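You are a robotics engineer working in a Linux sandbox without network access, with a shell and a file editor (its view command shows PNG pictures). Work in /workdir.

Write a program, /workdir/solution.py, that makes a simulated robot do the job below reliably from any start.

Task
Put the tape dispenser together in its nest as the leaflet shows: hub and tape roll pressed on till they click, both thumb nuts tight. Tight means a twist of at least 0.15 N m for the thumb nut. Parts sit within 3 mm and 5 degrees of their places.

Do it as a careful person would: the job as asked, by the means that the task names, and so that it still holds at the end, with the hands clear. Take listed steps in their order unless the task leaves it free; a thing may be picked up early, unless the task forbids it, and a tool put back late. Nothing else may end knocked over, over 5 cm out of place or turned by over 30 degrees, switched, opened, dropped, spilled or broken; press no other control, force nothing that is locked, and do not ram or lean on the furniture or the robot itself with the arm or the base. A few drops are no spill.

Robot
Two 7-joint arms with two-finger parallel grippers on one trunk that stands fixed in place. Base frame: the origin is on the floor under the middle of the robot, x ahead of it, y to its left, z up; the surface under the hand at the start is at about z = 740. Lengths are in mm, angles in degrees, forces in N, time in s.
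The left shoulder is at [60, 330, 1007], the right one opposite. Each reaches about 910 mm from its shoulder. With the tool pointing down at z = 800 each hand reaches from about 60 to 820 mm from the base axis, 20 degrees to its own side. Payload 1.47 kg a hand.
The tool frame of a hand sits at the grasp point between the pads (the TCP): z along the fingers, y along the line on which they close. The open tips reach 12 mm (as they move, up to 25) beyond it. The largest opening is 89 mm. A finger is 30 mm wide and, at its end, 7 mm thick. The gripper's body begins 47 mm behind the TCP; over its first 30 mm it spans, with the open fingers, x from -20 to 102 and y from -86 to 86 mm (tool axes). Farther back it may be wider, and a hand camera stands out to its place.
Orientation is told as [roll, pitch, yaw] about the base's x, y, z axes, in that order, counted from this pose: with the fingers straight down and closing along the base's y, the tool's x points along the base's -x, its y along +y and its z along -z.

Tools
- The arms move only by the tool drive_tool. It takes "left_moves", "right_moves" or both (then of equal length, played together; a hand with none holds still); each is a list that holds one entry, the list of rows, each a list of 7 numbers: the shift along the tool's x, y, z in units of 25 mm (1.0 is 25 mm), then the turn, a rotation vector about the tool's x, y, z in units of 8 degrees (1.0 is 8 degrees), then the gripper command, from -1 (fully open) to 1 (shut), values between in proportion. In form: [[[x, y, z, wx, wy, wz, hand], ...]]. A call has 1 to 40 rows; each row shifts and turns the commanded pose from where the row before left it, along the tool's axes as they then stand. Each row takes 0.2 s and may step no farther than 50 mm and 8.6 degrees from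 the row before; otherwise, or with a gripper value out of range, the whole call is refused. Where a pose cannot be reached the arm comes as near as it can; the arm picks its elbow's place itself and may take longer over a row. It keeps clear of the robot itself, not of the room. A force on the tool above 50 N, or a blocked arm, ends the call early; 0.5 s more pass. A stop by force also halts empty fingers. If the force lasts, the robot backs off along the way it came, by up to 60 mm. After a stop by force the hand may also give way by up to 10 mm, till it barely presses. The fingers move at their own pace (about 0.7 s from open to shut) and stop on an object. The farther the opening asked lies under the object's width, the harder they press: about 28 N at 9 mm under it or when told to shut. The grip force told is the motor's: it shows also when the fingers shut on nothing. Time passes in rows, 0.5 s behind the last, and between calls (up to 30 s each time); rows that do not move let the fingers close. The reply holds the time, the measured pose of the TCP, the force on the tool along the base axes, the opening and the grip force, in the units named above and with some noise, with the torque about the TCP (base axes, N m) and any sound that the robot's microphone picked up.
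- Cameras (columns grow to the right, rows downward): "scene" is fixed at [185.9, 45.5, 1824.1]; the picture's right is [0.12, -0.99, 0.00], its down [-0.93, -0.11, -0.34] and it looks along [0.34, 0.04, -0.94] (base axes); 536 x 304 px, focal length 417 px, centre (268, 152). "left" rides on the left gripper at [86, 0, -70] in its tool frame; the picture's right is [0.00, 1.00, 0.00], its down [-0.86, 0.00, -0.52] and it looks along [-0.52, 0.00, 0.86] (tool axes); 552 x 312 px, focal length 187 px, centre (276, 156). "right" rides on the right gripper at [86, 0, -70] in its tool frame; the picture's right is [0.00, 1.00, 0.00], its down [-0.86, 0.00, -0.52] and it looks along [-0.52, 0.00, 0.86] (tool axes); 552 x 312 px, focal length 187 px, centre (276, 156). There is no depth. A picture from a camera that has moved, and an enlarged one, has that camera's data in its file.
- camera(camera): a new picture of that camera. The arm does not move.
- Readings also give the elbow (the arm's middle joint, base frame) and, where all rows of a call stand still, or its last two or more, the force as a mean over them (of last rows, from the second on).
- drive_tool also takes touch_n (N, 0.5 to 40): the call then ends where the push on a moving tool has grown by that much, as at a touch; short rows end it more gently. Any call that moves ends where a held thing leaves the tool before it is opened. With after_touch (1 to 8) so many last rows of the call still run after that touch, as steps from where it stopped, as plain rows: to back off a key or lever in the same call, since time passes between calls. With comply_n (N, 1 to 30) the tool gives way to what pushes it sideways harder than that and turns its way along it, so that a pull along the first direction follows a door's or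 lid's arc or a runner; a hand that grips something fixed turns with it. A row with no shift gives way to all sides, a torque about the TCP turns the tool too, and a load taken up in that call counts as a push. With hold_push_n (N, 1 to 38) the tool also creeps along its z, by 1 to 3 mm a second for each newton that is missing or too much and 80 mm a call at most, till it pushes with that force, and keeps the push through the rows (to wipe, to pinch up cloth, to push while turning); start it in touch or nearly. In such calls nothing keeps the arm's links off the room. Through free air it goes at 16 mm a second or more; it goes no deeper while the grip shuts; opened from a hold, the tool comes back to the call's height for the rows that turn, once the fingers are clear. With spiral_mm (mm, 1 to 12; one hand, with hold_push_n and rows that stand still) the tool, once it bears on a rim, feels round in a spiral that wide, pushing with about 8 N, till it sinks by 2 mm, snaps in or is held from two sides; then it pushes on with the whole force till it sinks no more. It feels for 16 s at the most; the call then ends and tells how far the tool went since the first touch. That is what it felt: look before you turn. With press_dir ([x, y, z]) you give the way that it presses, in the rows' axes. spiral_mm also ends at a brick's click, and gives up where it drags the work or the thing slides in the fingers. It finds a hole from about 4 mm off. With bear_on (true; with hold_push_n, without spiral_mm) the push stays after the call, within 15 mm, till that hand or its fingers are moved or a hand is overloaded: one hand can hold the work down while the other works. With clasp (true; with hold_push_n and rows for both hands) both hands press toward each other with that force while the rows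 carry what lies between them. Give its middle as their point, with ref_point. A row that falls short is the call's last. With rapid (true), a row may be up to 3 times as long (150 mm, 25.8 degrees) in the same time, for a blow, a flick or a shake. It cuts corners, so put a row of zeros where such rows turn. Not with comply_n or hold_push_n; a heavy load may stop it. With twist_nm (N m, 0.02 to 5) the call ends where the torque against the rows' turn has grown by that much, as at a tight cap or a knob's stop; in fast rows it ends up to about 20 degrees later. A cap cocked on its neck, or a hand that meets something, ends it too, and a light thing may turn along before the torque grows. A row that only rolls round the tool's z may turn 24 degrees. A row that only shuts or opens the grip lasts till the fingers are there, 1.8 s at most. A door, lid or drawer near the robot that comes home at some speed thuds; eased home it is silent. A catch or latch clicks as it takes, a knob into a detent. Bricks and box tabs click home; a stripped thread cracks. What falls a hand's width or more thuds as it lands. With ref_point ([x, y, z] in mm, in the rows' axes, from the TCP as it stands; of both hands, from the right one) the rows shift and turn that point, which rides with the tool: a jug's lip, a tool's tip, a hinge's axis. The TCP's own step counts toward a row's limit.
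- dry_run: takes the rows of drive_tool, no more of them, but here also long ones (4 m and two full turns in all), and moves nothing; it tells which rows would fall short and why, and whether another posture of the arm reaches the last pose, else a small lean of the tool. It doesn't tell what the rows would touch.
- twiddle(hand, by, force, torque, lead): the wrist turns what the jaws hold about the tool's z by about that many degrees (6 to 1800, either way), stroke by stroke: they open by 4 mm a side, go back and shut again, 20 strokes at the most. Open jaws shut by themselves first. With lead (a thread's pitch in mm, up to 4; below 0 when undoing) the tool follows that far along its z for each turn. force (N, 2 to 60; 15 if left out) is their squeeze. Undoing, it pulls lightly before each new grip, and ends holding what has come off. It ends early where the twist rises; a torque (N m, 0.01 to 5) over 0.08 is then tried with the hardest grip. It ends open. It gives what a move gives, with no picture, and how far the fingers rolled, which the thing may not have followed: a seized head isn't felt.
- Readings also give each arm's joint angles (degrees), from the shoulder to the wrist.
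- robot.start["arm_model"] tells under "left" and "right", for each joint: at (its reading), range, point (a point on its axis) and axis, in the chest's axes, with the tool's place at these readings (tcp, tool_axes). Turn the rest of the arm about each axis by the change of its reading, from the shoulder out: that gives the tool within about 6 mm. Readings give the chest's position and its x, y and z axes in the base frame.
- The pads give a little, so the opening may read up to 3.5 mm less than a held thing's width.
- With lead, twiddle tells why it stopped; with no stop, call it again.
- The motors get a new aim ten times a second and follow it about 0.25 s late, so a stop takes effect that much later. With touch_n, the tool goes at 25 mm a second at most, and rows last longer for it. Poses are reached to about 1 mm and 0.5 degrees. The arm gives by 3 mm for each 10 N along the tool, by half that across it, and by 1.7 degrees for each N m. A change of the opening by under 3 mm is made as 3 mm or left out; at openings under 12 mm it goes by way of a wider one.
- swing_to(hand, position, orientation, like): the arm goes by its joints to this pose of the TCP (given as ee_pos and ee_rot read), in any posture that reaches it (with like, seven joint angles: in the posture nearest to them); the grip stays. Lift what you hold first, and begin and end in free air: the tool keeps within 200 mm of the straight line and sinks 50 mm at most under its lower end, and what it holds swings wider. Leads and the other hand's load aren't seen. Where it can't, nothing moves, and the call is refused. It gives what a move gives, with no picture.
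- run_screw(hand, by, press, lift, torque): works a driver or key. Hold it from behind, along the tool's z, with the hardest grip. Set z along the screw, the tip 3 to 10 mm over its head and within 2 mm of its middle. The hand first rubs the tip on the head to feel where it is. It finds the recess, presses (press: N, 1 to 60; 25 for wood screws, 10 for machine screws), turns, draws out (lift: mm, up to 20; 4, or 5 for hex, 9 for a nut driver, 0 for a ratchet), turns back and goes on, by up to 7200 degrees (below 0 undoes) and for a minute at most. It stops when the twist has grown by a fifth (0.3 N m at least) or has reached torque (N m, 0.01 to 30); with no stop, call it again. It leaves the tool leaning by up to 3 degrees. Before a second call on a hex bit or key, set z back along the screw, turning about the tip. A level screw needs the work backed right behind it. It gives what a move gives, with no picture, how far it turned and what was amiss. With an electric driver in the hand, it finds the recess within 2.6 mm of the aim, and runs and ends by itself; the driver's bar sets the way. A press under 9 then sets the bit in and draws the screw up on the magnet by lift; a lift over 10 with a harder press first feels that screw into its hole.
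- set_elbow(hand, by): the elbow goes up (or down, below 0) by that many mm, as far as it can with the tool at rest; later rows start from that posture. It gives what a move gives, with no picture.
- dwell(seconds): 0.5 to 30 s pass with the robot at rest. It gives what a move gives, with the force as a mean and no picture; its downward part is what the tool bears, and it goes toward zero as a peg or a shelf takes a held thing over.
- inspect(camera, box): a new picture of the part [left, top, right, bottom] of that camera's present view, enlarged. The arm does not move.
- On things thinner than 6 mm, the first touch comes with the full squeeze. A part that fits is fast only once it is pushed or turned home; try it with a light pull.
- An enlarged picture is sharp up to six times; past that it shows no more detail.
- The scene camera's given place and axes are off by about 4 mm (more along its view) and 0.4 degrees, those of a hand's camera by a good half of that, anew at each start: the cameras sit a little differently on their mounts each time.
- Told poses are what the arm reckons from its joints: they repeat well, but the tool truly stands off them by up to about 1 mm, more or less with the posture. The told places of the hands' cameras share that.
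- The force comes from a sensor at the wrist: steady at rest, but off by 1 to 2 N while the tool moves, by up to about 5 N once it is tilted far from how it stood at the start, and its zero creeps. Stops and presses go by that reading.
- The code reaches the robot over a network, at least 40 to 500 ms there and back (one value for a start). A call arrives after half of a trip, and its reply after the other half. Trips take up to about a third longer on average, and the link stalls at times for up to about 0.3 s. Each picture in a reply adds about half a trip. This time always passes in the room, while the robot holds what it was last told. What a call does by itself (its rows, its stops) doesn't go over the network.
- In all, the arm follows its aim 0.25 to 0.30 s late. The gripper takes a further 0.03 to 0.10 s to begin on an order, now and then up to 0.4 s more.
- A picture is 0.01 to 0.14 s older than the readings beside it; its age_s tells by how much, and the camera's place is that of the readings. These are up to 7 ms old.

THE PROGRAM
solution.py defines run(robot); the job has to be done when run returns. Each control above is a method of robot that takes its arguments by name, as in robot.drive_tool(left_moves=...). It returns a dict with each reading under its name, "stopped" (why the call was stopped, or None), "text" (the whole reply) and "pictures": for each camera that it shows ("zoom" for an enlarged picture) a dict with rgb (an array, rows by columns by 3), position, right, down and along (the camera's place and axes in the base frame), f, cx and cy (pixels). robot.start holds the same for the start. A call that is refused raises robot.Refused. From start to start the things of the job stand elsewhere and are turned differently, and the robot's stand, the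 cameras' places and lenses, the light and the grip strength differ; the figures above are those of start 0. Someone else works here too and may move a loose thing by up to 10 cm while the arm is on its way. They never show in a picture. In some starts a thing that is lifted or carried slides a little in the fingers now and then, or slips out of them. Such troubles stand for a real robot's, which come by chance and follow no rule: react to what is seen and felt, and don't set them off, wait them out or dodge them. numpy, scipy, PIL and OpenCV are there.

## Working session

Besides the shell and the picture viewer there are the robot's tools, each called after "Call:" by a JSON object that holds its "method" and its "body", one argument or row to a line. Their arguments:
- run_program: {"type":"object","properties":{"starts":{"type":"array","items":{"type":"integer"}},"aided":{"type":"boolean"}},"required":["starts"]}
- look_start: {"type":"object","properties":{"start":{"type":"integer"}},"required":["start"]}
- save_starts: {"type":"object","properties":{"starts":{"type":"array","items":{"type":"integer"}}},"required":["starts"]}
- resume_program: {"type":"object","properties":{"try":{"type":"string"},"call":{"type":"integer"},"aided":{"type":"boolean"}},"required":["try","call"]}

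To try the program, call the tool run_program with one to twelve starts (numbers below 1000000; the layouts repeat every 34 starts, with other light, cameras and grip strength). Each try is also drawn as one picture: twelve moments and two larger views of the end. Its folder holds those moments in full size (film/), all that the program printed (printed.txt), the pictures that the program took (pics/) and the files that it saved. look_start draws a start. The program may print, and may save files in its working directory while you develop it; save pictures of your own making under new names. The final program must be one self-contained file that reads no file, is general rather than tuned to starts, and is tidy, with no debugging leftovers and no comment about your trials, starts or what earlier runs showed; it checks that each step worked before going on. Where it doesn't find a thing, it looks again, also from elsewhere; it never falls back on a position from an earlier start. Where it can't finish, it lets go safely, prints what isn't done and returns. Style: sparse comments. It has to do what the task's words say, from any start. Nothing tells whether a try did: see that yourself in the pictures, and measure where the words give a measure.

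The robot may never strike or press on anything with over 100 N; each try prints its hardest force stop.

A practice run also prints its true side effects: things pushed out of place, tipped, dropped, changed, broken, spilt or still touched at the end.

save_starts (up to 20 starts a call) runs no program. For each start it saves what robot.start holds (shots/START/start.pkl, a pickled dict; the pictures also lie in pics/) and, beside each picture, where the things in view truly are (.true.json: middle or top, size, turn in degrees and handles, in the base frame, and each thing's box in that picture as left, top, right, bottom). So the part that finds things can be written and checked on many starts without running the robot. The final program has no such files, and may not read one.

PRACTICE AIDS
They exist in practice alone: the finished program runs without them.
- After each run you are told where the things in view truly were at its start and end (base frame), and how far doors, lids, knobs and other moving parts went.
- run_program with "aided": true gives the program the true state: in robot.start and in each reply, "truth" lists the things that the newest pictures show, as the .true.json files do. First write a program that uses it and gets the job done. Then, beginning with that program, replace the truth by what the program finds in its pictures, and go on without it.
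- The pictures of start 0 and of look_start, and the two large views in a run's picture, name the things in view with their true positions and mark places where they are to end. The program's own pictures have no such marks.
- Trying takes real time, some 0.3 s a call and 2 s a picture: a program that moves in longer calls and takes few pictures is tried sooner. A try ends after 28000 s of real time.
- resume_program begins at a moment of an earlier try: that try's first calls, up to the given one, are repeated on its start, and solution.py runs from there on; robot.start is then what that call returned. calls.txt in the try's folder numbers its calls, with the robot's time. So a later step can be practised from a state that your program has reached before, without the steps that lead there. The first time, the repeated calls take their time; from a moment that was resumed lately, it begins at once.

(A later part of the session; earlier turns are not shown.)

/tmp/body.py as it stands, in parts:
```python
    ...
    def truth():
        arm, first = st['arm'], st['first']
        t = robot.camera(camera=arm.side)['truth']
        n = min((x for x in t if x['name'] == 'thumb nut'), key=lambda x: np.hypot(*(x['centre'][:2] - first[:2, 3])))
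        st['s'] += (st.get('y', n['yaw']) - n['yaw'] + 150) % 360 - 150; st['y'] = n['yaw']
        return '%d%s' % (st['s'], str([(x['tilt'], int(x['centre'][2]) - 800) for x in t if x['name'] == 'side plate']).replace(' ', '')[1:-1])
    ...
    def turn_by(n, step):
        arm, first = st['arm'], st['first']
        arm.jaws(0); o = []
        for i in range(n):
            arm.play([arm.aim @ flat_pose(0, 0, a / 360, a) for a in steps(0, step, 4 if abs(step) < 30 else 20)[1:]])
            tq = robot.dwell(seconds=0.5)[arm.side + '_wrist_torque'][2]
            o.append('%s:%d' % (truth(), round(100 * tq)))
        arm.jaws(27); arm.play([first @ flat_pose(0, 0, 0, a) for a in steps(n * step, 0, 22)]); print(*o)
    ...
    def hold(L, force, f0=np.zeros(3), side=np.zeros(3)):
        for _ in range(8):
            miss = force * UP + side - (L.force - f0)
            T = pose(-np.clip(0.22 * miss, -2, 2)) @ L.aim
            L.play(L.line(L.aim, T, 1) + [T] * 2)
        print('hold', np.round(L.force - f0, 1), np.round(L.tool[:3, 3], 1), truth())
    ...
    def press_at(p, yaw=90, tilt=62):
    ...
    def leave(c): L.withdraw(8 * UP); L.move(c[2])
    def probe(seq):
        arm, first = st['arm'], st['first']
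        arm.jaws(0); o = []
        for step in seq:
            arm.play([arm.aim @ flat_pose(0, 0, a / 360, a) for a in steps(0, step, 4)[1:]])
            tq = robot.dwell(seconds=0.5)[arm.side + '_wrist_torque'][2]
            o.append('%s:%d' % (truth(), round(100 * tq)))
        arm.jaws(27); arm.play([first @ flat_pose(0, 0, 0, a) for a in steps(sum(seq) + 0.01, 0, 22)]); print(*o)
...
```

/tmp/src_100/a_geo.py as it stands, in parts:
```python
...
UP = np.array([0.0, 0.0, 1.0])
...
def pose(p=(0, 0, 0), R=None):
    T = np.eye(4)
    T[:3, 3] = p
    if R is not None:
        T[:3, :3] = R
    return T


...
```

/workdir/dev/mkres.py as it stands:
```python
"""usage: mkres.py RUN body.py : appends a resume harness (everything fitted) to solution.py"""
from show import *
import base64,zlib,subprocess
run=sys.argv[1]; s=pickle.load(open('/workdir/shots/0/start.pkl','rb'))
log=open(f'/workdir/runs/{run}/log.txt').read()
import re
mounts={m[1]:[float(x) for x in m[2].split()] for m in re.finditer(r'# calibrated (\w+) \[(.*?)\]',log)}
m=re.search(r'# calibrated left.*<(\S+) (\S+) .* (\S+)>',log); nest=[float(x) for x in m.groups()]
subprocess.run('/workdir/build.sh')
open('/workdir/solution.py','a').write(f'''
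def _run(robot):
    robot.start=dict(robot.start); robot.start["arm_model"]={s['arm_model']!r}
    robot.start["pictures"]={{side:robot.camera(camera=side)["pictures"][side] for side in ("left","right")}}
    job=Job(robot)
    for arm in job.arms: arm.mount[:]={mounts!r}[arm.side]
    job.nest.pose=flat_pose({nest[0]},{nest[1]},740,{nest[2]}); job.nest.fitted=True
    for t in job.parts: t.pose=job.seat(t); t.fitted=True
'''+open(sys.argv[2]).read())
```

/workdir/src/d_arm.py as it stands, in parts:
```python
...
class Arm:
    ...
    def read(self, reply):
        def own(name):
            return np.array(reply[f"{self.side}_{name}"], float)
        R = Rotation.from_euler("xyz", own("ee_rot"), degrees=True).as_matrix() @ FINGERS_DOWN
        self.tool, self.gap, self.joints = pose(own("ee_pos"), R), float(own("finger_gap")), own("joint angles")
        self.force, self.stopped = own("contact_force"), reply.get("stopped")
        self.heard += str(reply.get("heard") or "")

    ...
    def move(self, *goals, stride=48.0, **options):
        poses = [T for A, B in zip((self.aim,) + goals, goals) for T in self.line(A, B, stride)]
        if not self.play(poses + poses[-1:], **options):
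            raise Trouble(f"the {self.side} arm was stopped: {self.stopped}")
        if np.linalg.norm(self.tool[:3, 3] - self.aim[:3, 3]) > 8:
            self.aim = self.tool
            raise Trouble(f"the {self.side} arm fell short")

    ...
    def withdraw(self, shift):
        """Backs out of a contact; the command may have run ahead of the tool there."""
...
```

Call:
{"method": "resume_program", "body": {
  "try": "042_start180",
  "call": 561,
  "aided": true
}}

```text
start 180: the program ran to its end; ended at 927 s after 112 calls; force stops 0; side effects: none; picture: runs/109_start180/film.png
truly, at the start (base frame, mm): dispenser frame middle [416.0, 262.0, 776.0], turned -143.0 degrees; guide sleeve middle [556.0, 239.0, 765.0], turned 126.0 degrees; rubber roller middle [731.0, 214.0, 765.0], turned -168.0 degrees; palm cover middle [726.0, 89.0, 765.0], turned 161.0 degrees; side plate middle [364.0, -199.0, 746.0], turned 56.0 degrees; roll hub middle [495.0, -119.0, 759.0], turned 26.0 degrees; spare tape roll middle [584.0, -340.0, 764.0], turned 0.0 degrees; thumb nut middle [748.0, -318.0, 746.0], turned 178.0 degrees; thumb nut middle [598.0, -257.0, 746.0], turned -106.0 degrees
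truly, at the end (base frame, mm): dispenser frame middle [593.0, 41.0, 788.0], turned -89.0 degrees; rubber roller middle [556.0, 93.0, 783.0], turned 102.0 degrees; palm cover middle [626.0, 15.0, 783.0], turned -92.0 degrees; side plate middle [593.0, 81.0, 815.0], turned -89.0 degrees; roll hub middle [591.0, 15.0, 777.0], turned 41.0 degrees; spare tape roll middle [591.0, 15.0, 784.0], turned 31.0 degrees; thumb nut middle [631.0, 59.0, 819.0], turned -137.0 degrees; thumb nut middle [556.0, 93.0, 818.0], turned -130.0 degrees; dispenser leaflet middle [906.0, 19.0, 873.0], turned -90.0 degrees
2127(3,16):4
2147(3,15):6 2168(3,15):7
poke [-4.2 -3.  10.7] 1.5 d1/9 s2/36 -> d0/8 s3/35
2171(3,15):8 2173(3,15):8
poke [-8.1 -5.7 24.5] 1.6 d2/10 s1/36 -> d0/8 s3/35
2174(4,15):8 2175(4,15):8
2176(4,15):8 2177(4,15):8 2179(4,15):8
2176(4,15):-2 2173(4,15):-2 2170(3,15):-2 2167(3,15):-5 2164(3,15):-3 2161(3,15):-3
```

```bash
cd /workdir; grep -v "^  truth" runs/108*/log.txt | tail -48 | head -22 | cut -c1-130; tail -1 runs/108*/calls.txt
```

```text
126 camera camera=right -> t=None  | 
127 drive_tool right_moves=2 -> t=941.1 [630.9,58.2,841.8] [0.1,0.0,130.2] [-2.3,0.0,-0.5] [-0.05,-0.08,0.2] 22.9 [39.9,54.3,-10.8
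128 dwell seconds=0.50 -> t=942.2 [630.9,58.2,841.8] [0.1,0.0,130.2] [-2.9,0.6,-0.5] [-0.03,-0.06,0.19] 22.9 [39.9,54.3,-10.8,56.8
129 camera camera=right -> t=None  | 
130 drive_tool right_moves=2 -> t=943.4 [631.2,57.8,841.8] [-0.1,0.0,124.5] [0.3,1.3,-0.6] [-0.04,-0.1,0.14] 22.9 [40.4,54.1,-11.7
131 dwell seconds=0.50 -> t=944.5 [631.2,57.8,841.8] [-0.1,0.0,124.5] [1.0,0.7,-0.6] [-0.05,-0.08,0.12] 22.9 [40.4,54.1,-11.7,57.3
132 camera camera=right -> t=None  | 
133 drive_tool right_moves=1 -> t=945.6 [630.8,57.7,842.2] [-0.1,0.0,124.0] [-0.5,0.3,-0.5] [-0.05,-0.07,0.01] 26.8 [40.5,53.9,-11
134 drive_tool right_moves=2 -> t=946.7 [631.1,58.0,842.1] [0.3,0.0,142.2] [-0.7,0.6,-0.4] [-0.08,-0.11,0.0] 26.8 [38.7,54.4,-8.6,
135 drive_tool right_moves=1 -> t=947.7 [631.2,57.8,841.9] [0.3,0.0,142.1] [0.9,1.0,-0.5] [-0.06,-0.08,0.02] 22.9 [38.7,54.3,-8.7,
136 drive_tool right_moves=1 -> t=948.5 [631.0,57.9,841.9] [0.1,-0.1,145.7] [0.7,0.6,-0.6] [-0.02,-0.1,-0.14] 22.4 [38.4,54.0,-8.0
137 dwell seconds=0.50 -> t=949.6 [630.9,57.9,841.9] [0.1,-0.1,145.8] [0.4,0.6,-0.6] [-0.03,-0.11,-0.11] 22.4 [38.4,54.0,-8.0,56.9
138 camera camera=right -> t=None  | 
139 drive_tool right_moves=1 -> t=950.6 [630.8,58.1,841.9] [0.2,-0.1,149.4] [-2.6,-0.9,-0.6] [-0.08,-0.03,-0.27] 22.4 [38.0,54.2,-
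140 dwell seconds=0.50 -> t=951.7 [630.8,58.2,841.9] [0.2,-0.1,149.5] [-2.7,-0.9,-0.6] [-0.08,-0.02,-0.22] 22.4 [38.0,54.2,-7.3,56
141 camera camera=right -> t=None  | 
142 drive_tool right_moves=1 -> t=952.9 [630.8,57.9,841.7] [0.2,-0.1,150.0] [-0.5,0.3,-0.6] [-0.05,-0.09,0.01] 26.4 [38.0,54.1,-7.
143 drive_tool right_moves=2 -> t=953.9 [630.6,57.5,841.9] [0.2,-0.1,142.1] [-0.4,0.4,-0.4] [-0.07,-0.06,0.01] 26.4 [38.7,54.1,-8.
144 drive_tool left_moves=6 -> t=955.8 [594.2,98.4,854.3] [2.0,-63.3,-91.8] [0.1,-0.2,-0.3] [-0.02,0.01,-0.01] 0.0 [-9.6,33.5,16.5
145 drive_tool left_moves=4 -> t=957.2 [594.1,159.1,859.6] [0.2,-62.1,-90.1] [0.1,-0.3,-0.1] [0.01,0.01,-0.02] 0.0 [-13.7,32.0,13.
146 drive_tool right_moves=1 -> t=958.4 [631.0,57.9,841.9] [0.2,-0.1,142.2] [-0.3,0.5,-0.5] [-0.06,-0.05,0.02] 22.9 [38.7,54.1,-8.
147 drive_tool right_moves=1 -> t=959.2 [631.2,57.7,841.9] [0.2,-0.1,138.3] [-0.2,0.0,-0.5] [-0.08,-0.07,0.11] 22.9 [39.0,54.1,-9.
733 979.0 s drive_tool
```

```bash
cd /workdir/dev; cat head_y.py head_z.py head_w.py - > /tmp/body.py <<'EOF'
    R.asked_gap = 27; L.asked_gap = 0
    st.update(s=2161, arm=R, first=R.tool.copy()); truth()
    L.withdraw(8 * UP); L.move(pose((0, 60, 6)) @ L.aim); print(truth())
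    probe((4, 4, 4)); probe((4, 4, 4)); probe((10, 10)); probe((-2, -2, -2, -2, -2, -2, -2, -2)); probe((-3, -3, -3, -3, -3, -3))
EOF
python mkres.py 042_start180 /tmp/body.py
```

```text
(no output)
```

Call:
{"method": "resume_program", "body": {
  "try": "108_start180",
  "call": 695,
  "aided": true
}}

```text
start 180: the program ran to its end; ended at 1017 s after 89 calls; force stops 0; side effects: none; picture: runs/110_start180/film.png
truly, at the start (base frame, mm): dispenser frame middle [416.0, 262.0, 776.0], turned -143.0 degrees; guide sleeve middle [556.0, 239.0, 765.0], turned 126.0 degrees; rubber roller middle [731.0, 214.0, 765.0], turned -168.0 degrees; palm cover middle [726.0, 89.0, 765.0], turned 161.0 degrees; side plate middle [364.0, -199.0, 746.0], turned 56.0 degrees; roll hub middle [495.0, -119.0, 759.0], turned 26.0 degrees; spare tape roll middle [584.0, -340.0, 764.0], turned 0.0 degrees; thumb nut middle [748.0, -318.0, 746.0], turned 178.0 degrees; thumb nut middle [598.0, -257.0, 746.0], turned -106.0 degrees
truly, at the end (base frame, mm): dispenser frame middle [593.0, 41.0, 788.0], turned -89.0 degrees; rubber roller middle [556.0, 93.0, 783.0], turned 102.0 degrees; palm cover middle [626.0, 15.0, 783.0], turned -92.0 degrees; side plate middle [593.0, 81.0, 815.0], turned -89.0 degrees; roll hub middle [590.0, 15.0, 777.0], turned 41.0 degrees; spare tape roll middle [590.0, 15.0, 784.0], turned 31.0 degrees; thumb nut middle [631.0, 59.0, 819.0], turned -129.0 degrees; thumb nut middle [556.0, 92.0, 818.0], turned -130.0 degrees; plate rest middle [710.0, -130.0, 747.0], turned -90.0 degrees; dispenser leaflet middle [906.0, 19.0, 873.0], turned -90.0 degrees
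2160(3,15)
2164(3,15):5 2168(3,15):7 2172(3,15):7
2173(4,15):7 2175(4,15):9 2178(4,15):8
2180(4,15):6 2184(4,15):7
2183(4,15):-3 2181(4,15):-4 2180(4,15):-1 2178(4,15):-2 2176(4,15):-2 2175(4,15):-1 2173(4,15):-2 2172(4,15):-1
2168(3,15):-4 2165(3,15):-3 2163(3,15):-2 2159(3,15):-3 2156(3,15):-2 2153(3,15):-3
```

```bash
cd /workdir; for r in 091 098 101 081 083 085 087 074; do echo "$r $(grep -h "truth thumb nut (\(63\|55\).*, 8[12][0-9].0)" runs/$r*/log.txt | sed -n '1p;$p' | cut -c18- | tr '\n' ' ')"; done; grep -v "^  truth" runs/110*/log.txt | grep right_moves | sed -n 1,16p | awk '{print $1,$3,$7,$8,$9,$10}'
```

```text
091  (631.0, 58.0, 825.0) tilt 0 yaw -152.0  (631.0, 57.0, 819.0) tilt 0 yaw -153.0 
098  (557.0, 94.0, 829.0) tilt 0 yaw -76.0  (558.0, 94.0, 818.0) tilt 0 yaw -76.0 
101  (557.0, 94.0, 824.0) tilt 0 yaw -121.0  (558.0, 93.0, 818.0) tilt 0 yaw -132.0 
081  (631.0, 57.0, 818.0) tilt 0 yaw 122.0  (632.0, 57.0, 818.0) tilt 0 yaw -1.0 
083  (632.0, 58.0, 819.0) tilt 0 yaw -79.0  (631.0, 57.0, 818.0) tilt 0 yaw 43.0 
085  (631.0, 57.0, 818.0) tilt 0 yaw 43.0  (632.0, 58.0, 818.0) tilt 0 yaw 0.0 
087  (631.0, 58.0, 819.0) tilt 0 yaw 21.0  (558.0, 93.0, 818.0) tilt 0 yaw 131.0 
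074  (631.0, 58.0, 819.0) tilt 0 yaw -169.0  (558.0, 93.0, 818.0) tilt 0 yaw -136.0 
9 right_moves=1 [0.3,0.0,142.0] [0.0,0.8,-0.5] [-0.07,-0.07,0.01] 22.9
10 right_moves=1 [0.3,0.0,138.3] [-0.2,-0.2,-0.5] [-0.06,-0.08,0.11] 22.9
13 right_moves=1 [0.4,-0.1,134.3] [-0.7,0.0,-0.8] [-0.03,-0.06,0.13] 22.9
16 right_moves=1 [0.4,-0.1,130.3] [-0.1,-2.0,-0.6] [-0.05,-0.06,0.12] 22.9
19 right_moves=1 [0.3,-0.1,129.7] [-0.4,0.4,-0.7] [-0.06,-0.07,0.01] 26.8
20 right_moves=2 [0.4,-0.1,142.0] [-0.4,0.4,-0.6] [-0.07,-0.06,0.01] 26.8
21 right_moves=1 [0.3,-0.1,141.9] [-0.4,0.6,-0.6] [-0.07,-0.06,0.0] 22.4
22 right_moves=1 [0.3,-0.1,138.1] [-0.5,-0.1,-0.7] [-0.04,-0.07,0.12] 22.4
25 right_moves=1 [0.3,-0.1,134.3] [-0.5,-1.4,-0.5] [-0.07,-0.08,0.13] 22.0
28 right_moves=1 [0.3,-0.1,130.4] [-0.2,-1.2,-0.3] [-0.05,-0.08,0.2] 22.4
31 right_moves=1 [0.3,-0.1,130.1] [-0.5,0.4,-0.5] [-0.06,-0.07,0.0] 26.4
32 right_moves=2 [0.3,-0.1,142.2] [-0.4,0.4,-0.6] [-0.06,-0.07,0.0] 26.4
33 right_moves=1 [0.2,0.0,142.1] [-0.2,0.6,1.2] [-0.04,-0.09,0.02] 22.9
34 right_moves=3 [0.2,-0.2,132.2] [-0.5,0.6,0.2] [-0.05,-0.05,0.09] 22.4
37 right_moves=3 [0.2,-0.1,122.4] [-0.4,-0.2,-0.6] [-0.05,-0.06,0.12] 22.4
40 right_moves=1 [0.2,-0.1,121.8] [-0.5,0.5,-0.7] [-0.07,-0.09,-0.01] 26.4
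```

```bash
cd /workdir/dev; python - <<'EOF'
s=open('head_w.py').read()
s=s.replace("""            tq = robot.dwell(seconds=0.5)[arm.side + '_wrist_torque'][2]
            o.append('%s:%d' % (truth(), round(100 * tq)))""","""            dyn = float([l for l in _LOG if '_moves' in l][-1].split('] [')[3].split(']')[0].split(',')[2])
            tq = robot.dwell(seconds=0.5)[arm.side + '_wrist_torque'][2]
            o.append('%s:%d/%d' % (truth(), round(100 * dyn), round(100 * tq)))""")
open('head_w.py','w').write(s)
EOF
cat head_y.py head_z.py head_w.py - > /tmp/body.py <<'EOF'
    R.asked_gap = 27; L.asked_gap = 0
    st.update(s=2161, arm=R, first=R.tool.copy()); truth()
    L.withdraw(8 * UP); L.move(pose((0, 60, 6)) @ L.aim); print(truth())
    probe((5,))
    c = press_at((-69, 4, 69.5))
    for f in (10, 25, 35):
        hold(L, f, c[0]); probe((3, 3, 3))
    leave(c)
    probe((4, 4, 4)); probe((-2, -2, -2, -2, -2, -2))
EOF
python mkres.py 042_start180 /tmp/body.py
```

```text
(no output)
```

Call:
{"method": "resume_program", "body": {
  "try": "108_start180",
  "call": 695,
  "aided": true
}}

```text
start 180: the program ran to its end; ended at 1063 s after 116 calls; force stops 0; side effects: none; picture: runs/111_start180/film.png
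truly, at the start (base frame, mm): dispenser frame middle [416.0, 262.0, 776.0], turned -143.0 degrees; guide sleeve middle [556.0, 239.0, 765.0], turned 126.0 degrees; rubber roller middle [731.0, 214.0, 765.0], turned -168.0 degrees; palm cover middle [726.0, 89.0, 765.0], turned 161.0 degrees; side plate middle [364.0, -199.0, 746.0], turned 56.0 degrees; roll hub middle [495.0, -119.0, 759.0], turned 26.0 degrees; spare tape roll middle [584.0, -340.0, 764.0], turned 0.0 degrees; thumb nut middle [748.0, -318.0, 746.0], turned 178.0 degrees; thumb nut middle [598.0, -257.0, 746.0], turned -106.0 degrees
truly, at the end (base frame, mm): dispenser frame middle [593.0, 41.0, 788.0], turned -89.0 degrees; rubber roller middle [556.0, 93.0, 783.0], turned 102.0 degrees; palm cover middle [626.0, 15.0, 783.0], turned -92.0 degrees; side plate middle [593.0, 81.0, 815.0], turned -89.0 degrees; roll hub middle [590.0, 15.0, 777.0], turned 41.0 degrees; spare tape roll middle [590.0, 15.0, 784.0], turned 31.0 degrees; thumb nut middle [631.0, 59.0, 819.0], turned -143.0 degrees; thumb nut middle [556.0, 92.0, 818.0], turned -130.0 degrees; plate rest middle [710.0, -130.0, 747.0], turned -90.0 degrees; dispenser leaflet middle [906.0, 19.0, 873.0], turned -90.0 degrees
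2160(3,15)
2165(3,15):10/6
at (-69, 4, 69.5) room 6 False [ 0.2 -0.   0.7]
hold [-0.8  0.3  9.9] [595.   98.  846.7] 2165(3,15)
2167(3,15):29/25 2170(3,15):31/25 2172(3,15):35/30
hold [-0.3 -0.5 23.5] [595.   98.1 846.3] 2172(3,15)
2172(3,15):16/15 2173(3,15):28/23 2173(3,15):33/29
hold [-0.8  0.3 34.7] [594.9  98.4 846.1] 2173(3,15)
2173(3,15):13/12 2173(3,15):28/22 2173(3,15):33/27
2174(4,15):11/7 2176(4,15):9/8 2178(4,16):18/10
2176(4,15):-12/-2 2175(4,15):-8/-4 2173(4,15):-5/-2 2171(3,15):-5/-3 2169(3,15):-4/-1 2167(3,15):-7/-3
```

```bash
cd /workdir; cat build.sh final.sh; wc -l src/*; ./final.sh; wc -l solution.py
```

```text
#!/bin/sh
cd /workdir && cat src/[a-z]_*.py > solution.py && python -c "import solution"
#!/bin/sh
cd /workdir && cat src/[a-y]_*.py | grep -vE '^\s+note\(' > ${1:-solution.py} && python -m py_compile ${1:-solution.py} && awk 'length>120{print "long",NR}' ${1:-solution.py} && wc -l ${1:-solution.py}
  192 src/a_geo.py
  107 src/b_parts.py
  318 src/c_vision.py
  218 src/d_arm.py
  786 src/e_job.py
   49 src/z_dev.py
 1670 total
1593 solution.py
1593 solution.py
```

```bash
cd /workdir; cat src/e_job.py | sed -n 1,420p
```

```text
# ---------------------------------------------------------------- the job

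Grip = namedtuple("Grip", "point along width play")
Plan = namedtuple("Plan", "cost arm grip hold opening start goal")


def cover_grip(angle, radius=53.8, z=41, width=4.7):
    return Grip((*arc(radius, angle, angle, 1, COVER_AXIS)[0], z), angle + 90, width, 5)


# Where the fingertips take each part, the heading of the held faces, their distance and the room to let go.
GRIPS = {FRAME: [Grip((-75.2, 22.5, 33), 51, 5.9, 8)],
         HUB: [Grip((0, 0, 18), 0, 19.5, 8)],
         TAPE: [Grip((0, side * 42, 30), 0, 15, 8) for side in (1, -1)],
         SLEEVE: [Grip((0, 0, 30), 0, 13, 5)],
         ROLLER: [Grip((0, 0, 28), 0, 28, 6)],
         COVER: [cover_grip(angle) for angle in (80, 95, 65, 105, 50)],
         PLATE: [Grip((*RIB_MIDDLE, 5), RIB_HEADING, 12, 8), Grip((*RIB_MIDDLE, 5), RIB_HEADING + 90, 30, 6)],
         NUT: [Grip((0, 0, 2.5), 0, 23, 4)]}
# The grip on a toppled part, and how far past its point a corner of the fingers reaches.
RIGHTING = {SLEEVE: (Grip((0, 0, 28), 0, 13, 5), 4.8), ROLLER: (Grip((0, 0, 28), 0, 28, 6), 12),
            COVER: (cover_grip(30, 54.4, 32, 3.2), 10), NUT: (Grip((0, 0, 2.5), 0, 23, 4), 9.8)}
# Each part with its seat in the frame, in the leaflet's order.
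STEPS = [(FRAME, (0, 0, 0)), (HUB, (0, 0, 5.7)), (TAPE, (0, 0, 7.7)), (SLEEVE, (*PIN, 5.7)), (ROLLER, (*STUD_A, 5.7)),
         (COVER, (*np.negative(COVER_AXIS), 5.7)), (PLATE, (*PLATE_AT, 57)),
         (NUT, (*STUD_A, 60.5)), (NUT, (*STUD_B, 60.5))]
# How far over its seat a part meets its post, and how far over it the fingers let it go.
ENTRY = {FRAME: 5, HUB: 35.5, TAPE: 36, SLEEVE: 49.5, ROLLER: 67.5, COVER: 67.5, PLATE: 16, NUT: 12.5}
RELEASE = {FRAME: 0, HUB: 2, TAPE: 7, SLEEVE: 0, ROLLER: 0, COVER: 10, PLATE: 2, NUT: 7}
CLEAR_Z = TABLE_Z + 12 + STUD_TOP + 15
THREAD = 6  # turns of 1 mm that a thumb nut runs down
TIGHT = 0.18
GOOD_MATCH = 0.5


def plain_holds(grips, both_ways=True):
    """Ways to hold a part from above, as (cost, grip, tool pose in the grips' frame), the cheapest first."""
    found, yaws = [], (0, 180) if both_ways else (0,)
    for (rank, grip), yaw, tilt in product(enumerate(grips), yaws, (0, 10, -10, 20, -20, 28, 36, 44, 52)):
        low = 15 * np.sin(np.radians(tilt))
        T = pointing_down(grip.point, grip.along + yaw, tilt) @ pose((low, 0, -tip_reach(grip.width)))
        found.append((abs(tilt) + 2 * rank * both_ways, grip, raised(T, abs(low) - low ** 2 / 15)))
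    return sorted(found, key=lambda hold: hold[0])


def shifting_holds(kind, rest):
    """Holds that move a toppled part as it lies: by its two ends or, if it is round, by its sides."""
    lying = raised(kind.lying(rest, np.zeros(3), 0), -TABLE_Z)
    found = plain_holds([Grip((0, 0, 1.7), 0, GRIPS[kind][0].width, 6), Grip((0, 0, 1.7), 90, kind.height, 6)])
    if kind is COVER:
        wall, found = apply(lying, [cover_grip(angle).point for angle in (66, 110, 42, 130)]), []
        for slant in (0, 10, -10, 16, -16):  # a hand that leans sideways reaches farther, but one finger bites less
            finger = pose((0, np.sign(slant) * kind.height / 2, tip_reach(kind.height)))
            grips = [Grip((x, 0, 3 + abs(slant) / 5 if slant else max(z - 10, 3)), 0, kind.height, 6)
                     for x, _, z in wall if z > 1.2 * abs(slant)]
            found += [(cost + 6 * abs(slant), grip, T @ finger @ pose(R=turn((slant, 0, 0))) @ inv(finger))
                      for cost, grip, T in plain_holds(grips)]
    return [(cost, grip, inv(lying) @ T) for cost, grip, T in sorted(found, key=lambda hold: hold[0])]


def righting_holds(kind):
    """Slanted holds, with which a hand can have the part both lying and standing."""
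    (grip, bite), found = RIGHTING[kind], []
    for yaw, tilt in product((0, 180) if kind.turns else (0,), (-44, -35, -27, 46, 55, 63, 70)):
        ahead = np.sign(tilt) * (bite - 15 * np.cos(np.radians(tilt)))
        tip = flat_pose(*grip.point, grip.along + yaw) @ pointing_down((ahead, 0, 0), 0, tilt)
        found.append((0, grip, tip @ pose((0, 0, -tip_reach(grip.width)))))
    return found


def upending_holds():
    """Slanted holds that take an upside-down nut with one corner of the fingers, to stand it on its edge."""
    grip = GRIPS[NUT][0]
    return [(0, grip, NUT.flip @ pointing_down((-1, 0, 1.7), 0, tilt) @ pose((15, 0, -tip_reach(grip.width))))
            for tilt in (63, 55)]


def holds(kind, start, goal):
    if upside_down(goal):
        return [(cost, grip, kind.flip @ T) for cost, grip, T in plain_holds(GRIPS[kind], False)]
    if kind is NUT and upside_down(start):
        return upending_holds()
    if toppled(start) and kind in RIGHTING:
        return shifting_holds(kind, kind.rest_at(start)) if toppled(goal) else righting_holds(kind)
    return plain_holds(GRIPS[kind], bool(kind.turns))


def spins(kind, T):
    """The poses in which the part lies just as at T."""
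    ends = [T] + [T @ kind.flip] * int(toppled(T) and kind in (SLEEVE, ROLLER))
    return [E @ flat_pose(0, 0, 0, yaw) for E in ends for yaw in range(0, 1 if kind.turns else 360, 15)]


class Thing:
    def __init__(self, kind, seat=None):
        self.kind, self.seat, self.pose = kind, seat, None
        self.fitted, self.done, self.turned = False, False, 0

    @property
    def middle(self):
        return apply(self.pose, self.kind.middle)

    @property
    def corners(self):
        return apply(self.pose, self.kind.body.corners)


class Job:
    def __init__(self, robot):
        self.setbacks = (Trouble, robot.Refused, ValueError, cv2.error)
        self.arms = [Arm(robot, "left"), Arm(robot, "right")]
        self.parts = [Thing(kind, pose(seat)) for kind, seat in STEPS]
        self.frame, self.cover, self.plate = (thing for thing in self.parts if thing.kind in (FRAME, COVER, PLATE))
        self.nest = Thing(NEST)
        self.things = [self.nest, Thing(REST), *self.parts]
        self.leaflet = np.zeros((0, 3))

    def seat(self, thing):
        in_frame = self.frame.fitted and thing is not self.frame
        return (self.frame.pose if in_frame else self.nest.pose @ FRAME_IN_NEST) @ thing.seat

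    def covers(self, *without):
        return [(t.pose, t.kind.body) for t in self.parts if t.fitted and t not in without]

    # ------------------------------------------------------------ getting about

    def nearest(self, p, bias=40):
        """The arm nearest to p, with a bias for the one at work."""
        return min(self.arms, key=lambda arm: np.linalg.norm(arm.shoulder - p) + bias * same(arm.aim, arm.home))

    @staticmethod
    def aloft(T, gap=OPEN, load=None):
        """T, raised till the hand and the points it carries pass over everything."""
        low = min(lowest(T, gap), np.inf if load is None else apply(T, load)[:, 2].min())
        return raised(T, max(CLEAR_Z - low, 0))

    def travel(self, arm, T):
        """Goes to T over everything on the table, turning the hand well in front of the leaflet."""
        for other in self.arms:
            if other is not arm and T is not arm.home and not np.allclose(other.aim, other.home, atol=5):
                self.travel(other, other.home)
        load = apply(arm.held, arm.load.kind.body.corners) if arm.load else None
        ends = [self.aloft(E, arm.gap, load) for E in (arm.aim, T)]
        limit = self.leaflet[:, 0].min(initial=850) - 90
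        inner = []
        if angle_between(T, arm.aim) > 30:
            inner = [pose((min(limit - E[0, 3], 0), 0, 0)) @ E for E in ends]
            erect = [self.aloft(straightened(E), arm.gap, load) for E in inner]
            inner = [S if tilt_of(E) > 22 and arm.reaches(S) else E for E, S in zip(inner, erect)]
        route = [arm.aim, ends[0], *inner, ends[1], T]
        arm.move(*[B for A, B in zip(route, route[1:-1]) if not (same(A, B) or same(B, T))], T)
        if not arm.load and abs(arm.joints[2]) > 25:
            arm.swing(T)

    # ------------------------------------------------------------ looking

    def scan(self, arm, x, y, height=390):
        """A view down on the table round (x, y), from a place that neither folds nor stretches the arm."""
        for stand in range(int(np.clip(x, 490, 770)), 480, -10):
            T = pointing_down((stand, y, TABLE_Z + height), 0, 15 + heading((height, x - stand)))
            T = T @ pose(-arm.eye[:3, 3])
            if T[0, 3] < 600 or arm.reaches(T):
                break
        self.travel(arm, T)
        return arm.look(apply(T @ arm.eye, [(0, -72, 100), (0, 8, 100)]))

    def spot(self, views):
        """Updates the loose things that show in the views."""
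        loose = [thing for thing in self.things if not thing.fitted]
        found = [(quality, kind, T, view.camera[:3, 3]) for kind in KINDS if any(t.kind is kind for t in loose)
                 for view in views for quality, T in detect(view, kind) if quality > GOOD_MATCH]
        known = [thing for thing in self.things if thing.fitted]
        for quality, kind, T, eye in sorted(found, key=lambda f: -f[0]):
            points = apply(T, kind.patch.corners[::4])
            if any(t.kind.body.hit(apply(inv(t.pose), eye), apply(inv(t.pose), points), 1.3).mean() > 0.6
                   for t in known if t.kind.colour != "wood" or kind.colour == "wood"):
                continue
            middle = apply(T, kind.middle)
            twice = distance_to([t.middle for t in known if t.kind is kind], middle) < kind.radius
            if twice or behind(self.leaflet, eye, middle) or abs(middle[1]) > 640:
                continue
            moves = [(25 if t.pose is None else np.linalg.norm(t.middle - middle), k)
                     for k, t in enumerate(loose) if t.kind is kind]
            if moves and (min(moves)[0] <= 25 or (quality > 0.7 and min(moves)[0] < 130)):
                known.append(loose.pop(min(moves)[1]))
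                known[-1].pose = T
                note("spot", kind.name, quality, T)

    def survey(self):
        """Finds the nest, the leaflet and the parts, and how each camera sits."""
        views = [self.scan(arm, x, y * arm.sign) for arm in self.arms
                 for x, y in ((410, 300), (590, 300), (750, 300), (720 if arm.sign > 0 else 450, 0))]
        self.leaflet = find_leaflet(views)
        for x, y in ((600, 0), (530, -100), (670, -100), (670, 120), (530, 120)):
            views.append(self.scan(self.arms[y <= 0], x, y))
            quality, nest = max((f for view in views for f in detect(view, NEST)), key=lambda f: f[0], default=(0, 0))
            if quality > GOOD_MATCH:
                break
        else:
            raise Trouble("the nest was not found")
        self.nest.pose, self.nest.fitted = nest, True
        for arm in self.arms[::-1]:
            away, close = self.nest.middle - arm.shoulder, []
            x, y, _ = self.nest.middle - unit(away * (1, 1, 0)) * max(np.hypot(*away[:2]) - 650, 0)
            for roll, height in ((90, 250), (90, 150), (0, 150), (-90, 150), (-90, 250)):
                self.travel(arm, pointing_down((x, y, TABLE_Z + height), heading(away) + roll))
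                close.append(arm.look(self.nest.corners))
            self.nest.pose = calibrate(arm.mount, self.nest.pose, close)
            note("calibrated", arm.side, arm.mount, self.nest.pose, np.mean([agreement(NEST.marks, self.nest.pose, view) for view in close]))
            if np.mean([agreement(NEST.marks, self.nest.pose, view) for view in close]) < GOOD_MATCH:
                arm.mount[:] = 0
                raise Trouble(f"the {arm.side} camera does not make out the nest")
        self.spot(views)
        note("survey", self.leaflet.min(0, initial=9999), self.leaflet.max(0, initial=0), views=views, items=[(t.pose, t.kind) for t in self.things if t.pose is not None])

    def views_of(self, p, radius, covers=()):
        """Up to three views, from places well apart, down on what lies round the point p."""
        arm, options, eyes, views = self.nearest(p), [], [], []
        for x, y, roll, tilt in product(range(-200, 121, 40), range(-120, 121, 40), (0, 60, -60), (15, 30, 45)):
            eye = np.array([p[0] + x, p[1] + y, TABLE_Z + 250])
            T = pointing_down(eye, heading(eye - arm.shoulder) + roll, tilt) @ pose(-arm.eye[:3, 3])
            u, v, w = apply(inv(T @ arm.eye), p)
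            if abs(u) < w and -0.55 * w < v < 0.1 * w:
                options.append((np.hypot(x, y) + abs(roll) + 2 * tilt, eye, T))
        for _, eye, T in sorted(options, key=lambda option: option[0]):
            if len(eyes) < 3 and distance_to(eyes, eye) > 75 and self.rate(arm, T, OPEN, self.leaflet, 10):
                self.travel(arm, T)
                eyes.append(eye)
                views.append(arm.look(p + grid((radius, radius), (radius, radius))[:, :3], covers))
        return views

    def examine(self, kind, T):
        """Looks closely whether a part lies at about T. Gives the quality and its pose."""
        views = self.views_of(apply(T, kind.middle), kind.radius + 5)
        if len(views) < 2:
            return 0, T
        quality, T = fit_freely(kind, T, views)
        note("examine", kind.name, quality, T, views=views, items=[(T, kind)])
        return quality, T

    def search(self, thing, near):
        """Looks for a part from one place after another, starting nearest to where it was."""
        kind, seat, thing.pose = thing.kind, self.seat(thing), None
        others = [(t.pose, t.kind.body) for t in self.parts if t.pose is not None and t.kind.colour == kind.colour]
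        others += [(self.nest.pose, Shape((12, 17, *RIM)))] * (kind.colour == "grey")
        places = [(x, y) for x in (380, 510, 640, 770, 890) for y in range(-450, 451, 100)]
        views, tried, best = [], [], (0, None)
        guesses = [(1, raised(seat, 6))] if distance_to(near, seat[:3, 3]) < 60 else []
        for x, y in sorted(places, key=lambda p: np.hypot(*(p - near[:2]))):
            views.append(self.scan(self.arms[int(y + 110 * np.sign(near[1]) < 0)], x, y, 350))
            self.spot(views[-1:])
            note("search", kind.name, x, y, views=views[-1:], items=[(t.pose, t.kind) for t in self.things if t.pose is not None])
            guesses += detect_fallen(views, kind, others, self.leaflet)
            guesses += [] if thing.pose is None else [(0.9, thing.pose)]
            thing.pose, enough = None, max(0.75 - 0.01 * len(views), 0.55)
            for quality, T in sorted(guesses, key=lambda guess: -guess[0]):
                fresh = distance_to(tried, apply(T, kind.middle)) > 4
                if fresh and best[0] < enough and quality > max(0.7 - 0.05 * len(views), 0.35):
                    tried.append(apply(T, kind.middle))
                    best = max(best, self.examine(kind, T), key=lambda found: found[0])
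            quality, T = best
            if quality >= enough:
                off, slack = (inv(seat) @ T)[:3, 3], 20 if kind in (HUB, TAPE, NUT) else 2
                thing.fitted = np.hypot(*off[:2]) < 2 and off[2] < slack and lean(T) < 2 and not kind.turns
                thing.pose = seat if thing.fitted else T
                return
        raise Trouble(f"the {kind.name} was not found")

    def sight(self, thing, plan):
        """Measures a part from over its grasp. Tells whether the plan still holds."""
        arm, kind = plan.arm, thing.kind
        over = self.aloft(plan.start @ plan.hold)
        aside = pose(-60 * unit(over[:3, 0] * (1, 1, 0))) @ over
        if not self.rate(arm, aside, OPEN, self.leaflet, 10):
            aside = pose(-50 * unit((over[:3, 3] - arm.shoulder) * (1, 1, 0))) @ over
        views = []
        for T in (aside, over):
            self.travel(arm, T)
            views.append(arm.look(thing.corners))
        wide = arm.look()
        tilt = 8 if kind is PLATE or 1 < lean(plan.start) % 90 < 89 else 0
        spread = (6, 6, 4 if tilt else 1.5, tilt, tilt, 5 if kind.turns or toppled(plan.start) else 0)
        T, match = fit(kind.marks_at(plan.start), plan.start, views, spread, 4, pose(thing.middle),
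                       grid((8, 0.8), (8, 0.8), (3, 1.5)))
        note("sight", kind.name, T, inv(plan.start) @ T, match, views=views + [wide], items=[(T, kind)])
        self.spot([wide])
        T = raised(T, max(kind.sunk(T), 0))
        if kind is NUT and not toppled(T) and agreement(NUT_COLLAR, T, views[1]) > 0.2:
            T = T @ kind.flip
        thing.pose = T if match.min() > GOOD_MATCH - 0.1 * toppled(T) else None
        points = self.obstacles(thing, T[:3, 3])
        return thing.pose is T and self.rate(arm, T @ plan.hold, plan.opening, points, 0.5, CLEAR_Z - T[2, 3])

    def in_hand(self, arm):
        """Measures how the held part lies in the fingers, where it is likelier to slide than to swivel."""
        kind, expected = arm.load.kind, arm.tool @ arm.held
        if arm.gap < 1:
            raise Trouble(f"the {kind.name} slipped out")
        view, needed = arm.look(apply(expected, kind.body.corners)), GOOD_MATCH - 0.1
        for swivel, tries in ((0.4, grid(0, (1.5, 0.75), (12, 0.6))), (1.5, grid((3, 1), (1, 1), (18, 1), 0, (20, 2)))):
            T, (match,) = fit(kind.marks_at(expected), expected, [view], (0.6, 1, 2, 0.5, swivel, 1), 2,
                              arm.tool @ pose((0, 0, 17)), tries)
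            if match > needed:
                note("in hand", pose((0, 0, -17)) @ inv(arm.tool) @ T @ inv(expected) @ arm.tool @ pose((0, 0, 17)), match, arm.gap, views=[view], items=[(T, kind)], held=arm.held, tool=arm.tool)
                arm.held, needed = inv(arm.tool) @ T, match + 0.06

    def sight_seat(self, thing, arm):
        """Measures, from where the hand is now, the nest and the frame in it."""
        covers = self.covers(self.frame) + ([(arm.tool @ arm.held, thing.kind.body)] if arm.load else [])
        view = arm.look(self.nest.corners, covers + self.covers())
        nest, (match,) = fit(NEST.marks, self.nest.pose, [view], (1, 1, 0, 0, 0, 0.2))
        note("nest", inv(self.nest.pose) @ nest, match)
        if match > GOOD_MATCH:
            self.nest.pose = nest
        if not self.frame.fitted:
            return
        view.covers[1:], T = covers, self.nest.pose @ FRAME_IN_NEST
        self.frame.pose, _ = fit(NESTED_FRAME_MARKS, T, [view], (0.5, 0.5, 0, 0, 0, 0.3), 1, T @ pose(FRAME.middle),
                                 grid((1, 0.5), (1, 0.5)))
        note("frame", inv(T) @ self.frame.pose, _, views=[view], items=[(self.frame.pose, FRAME)])

    # ------------------------------------------------------------ planning

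    def obstacles(self, without, near):
        points = np.vstack([self.leaflet] + [apply(t.pose, t.kind.body.points) for t in self.things
                                             if t is not without and t.pose is not None])
        distance = np.linalg.norm(points[:, :2] - near[:2], axis=1)
        return points[distance < 130 + 1.3 * (points[:, 2] - TABLE_Z)]

    @staticmethod
    def rate(arm, T, gap, points, least=0.5, lift=0):
        """The cost of having the hand at T and `lift` over it, or None where it can't be."""
        if tilt_of(T) > 72 or not (arm.reaches(T) and arm.reaches(raised(T, lift))):
            return None
        room = clearance(T, gap, points[points[:, 2] > lowest(T, gap) - 10])
        balks = sum(angle_between(T, B) < 20 and distance_to(B[:3, 3], T[:3, 3]) < 70 for B in arm.balked)
        cost = (arm.roll(T) / 100) ** 2 + max(tilt_of(T) - 40, 0) / 5 + 12 / min(room + 1, 10) + 10 * balks
        return cost if room > least else None

    def plan(self, thing, start, goals):
        """The cheapest way to take the part from `start` to one of the goals, or None."""
        kind, best = thing.kind, None
        here = self.obstacles(thing, start[:3, 3])
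        there = [self.obstacles(thing, goal[:3, 3]) for goal in goals]

        def ways(arm, hold, place, gap, points):
            return [(cost, gap, T) for T in spins(kind, place)
                    if (cost := self.rate(arm, T @ hold, gap, points, 0.5, CLEAR_Z - T[2, 3]))]

        for (cost, grip, hold), arm in product(holds(kind, start, goals[0]), self.arms):
            if best and best.cost < cost + 2.4:
                break
            picks = [(c + extra, gap, T) for extra, spare in ((0, 18), (3, 7))
                     for c, gap, T in ways(arm, hold, start, grip.width + spare, here)]
            puts = picks and [way for goal, points in zip(goals, there)
                              for way in ways(arm, hold, goal, grip.width + grip.play, points)]
            if puts:
                pick, put = (min(options, key=lambda way: way[0]) for options in (picks, puts))
                if not best or cost + pick[0] + put[0] < best.cost:
                    best = Plan(cost + pick[0] + put[0], arm, grip, hold, pick[1], pick[2], put[2])
        return best

    def relay(self, thing, goal):
        """A plan that puts the part on a free spot from which it gets on: standing if that can be, else lying.
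        An arched cover is tipped over its end, from where it rolls onto its back."""
        kind = thing.kind
        taken = np.vstack([apply(t.pose, t.kind.body.points) for t in self.things if t.pose is not None])
        places = [np.array([x, y, TABLE_Z]) for x in range(380, 740, 40) for y in range(-360, 361, 40)]
        places = [place for place in places if distance_to(taken, place) > max(kind.radius + 10, 40)]
        centre = (450, 0.5 * thing.middle[1] * toppled(thing.pose))
        places = sorted(places, key=lambda p: distance_to(p, centre) - min(distance_to(taken, p), 120))[:10]
        lifts = (0, 3, 6, 12) if kind is NUT and toppled(thing.pose) else (0,)
        rests = kind.rests[:1 + toppled(thing.pose)] + [ON_HEAD] * int(kind is NUT and upside_down(thing.pose))
        if kind.rest_at(thing.pose) is ARCHED:
            rests = [ON_END, ARCHED]

        def lays(k, place):
            yaws = range(0, 360, 90) if k else range(0, kind.turns or 1, 45)
            return [kind.lying(rests[k], place, yaw) for yaw in yaws]

        for (k, rest), place in product(enumerate(rests), places):
            puts, onward = lays(k, place), [raised(T, min(lifts[-1], 6)) for T in lays(k - 1, place)] if k else [goal]
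            for lift, T in product(lifts, puts):
                first = self.plan(thing, thing.pose, [raised(T, lift)])
                if first and rest is ON_END:
                    if distance_to(taken, place + 50 * T[:3, 1]) > 60:
                        return first
                elif first and (second := self.plan(thing, T, onward)) and (second.cost < 25 or rest is ARCHED):
                    return first
        return None

    # ------------------------------------------------------------ handling

    def pick(self, thing, plan):
        arm, kind = plan.arm, thing.kind
        grasp = thing.pose @ plan.hold
        way = thing.pose[:3, 2] * (kind.height - plan.grip.point[2] + 8)
        if toppled(thing.pose):
            way = 35 * unit(UP - grasp[2, 1] * grasp[:3, 1])
        arm.asked_gap = plan.opening
        arm.settle(pose(way) @ grasp)
        if not arm.feel(-way):
            short = np.linalg.norm(arm.tool[:3, 3] - grasp[:3, 3])
            if short > 3:
                raise Trouble(f"the fingers met something at the {kind.name}")
            arm.move(raised(arm.aim, 0.7))
        arm.jaws(0)
        if abs(arm.gap - plan.grip.width) > 2.5:
            arm.jaws(plan.opening)
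            raise Trouble(f"the fingers missed the {kind.name}")
        x, _, z = (inv(arm.tool) @ grasp)[:3, 3]
        arm.load, arm.held, arm.heard = thing, pose((x, 0, z)) @ inv(plan.hold), ""
        note("closed", arm.gap, inv(arm.tool) @ grasp)
        arm.move(pose(12 * unit(way)) @ arm.aim, stride=8)

    def carry(self, arm, goal):
        """Takes the held part over a goal and looks how it lies in the fingers."""
        self.travel(arm, self.aloft(goal @ inv(arm.held), arm.gap, apply(arm.held, arm.load.kind.body.corners)))
```

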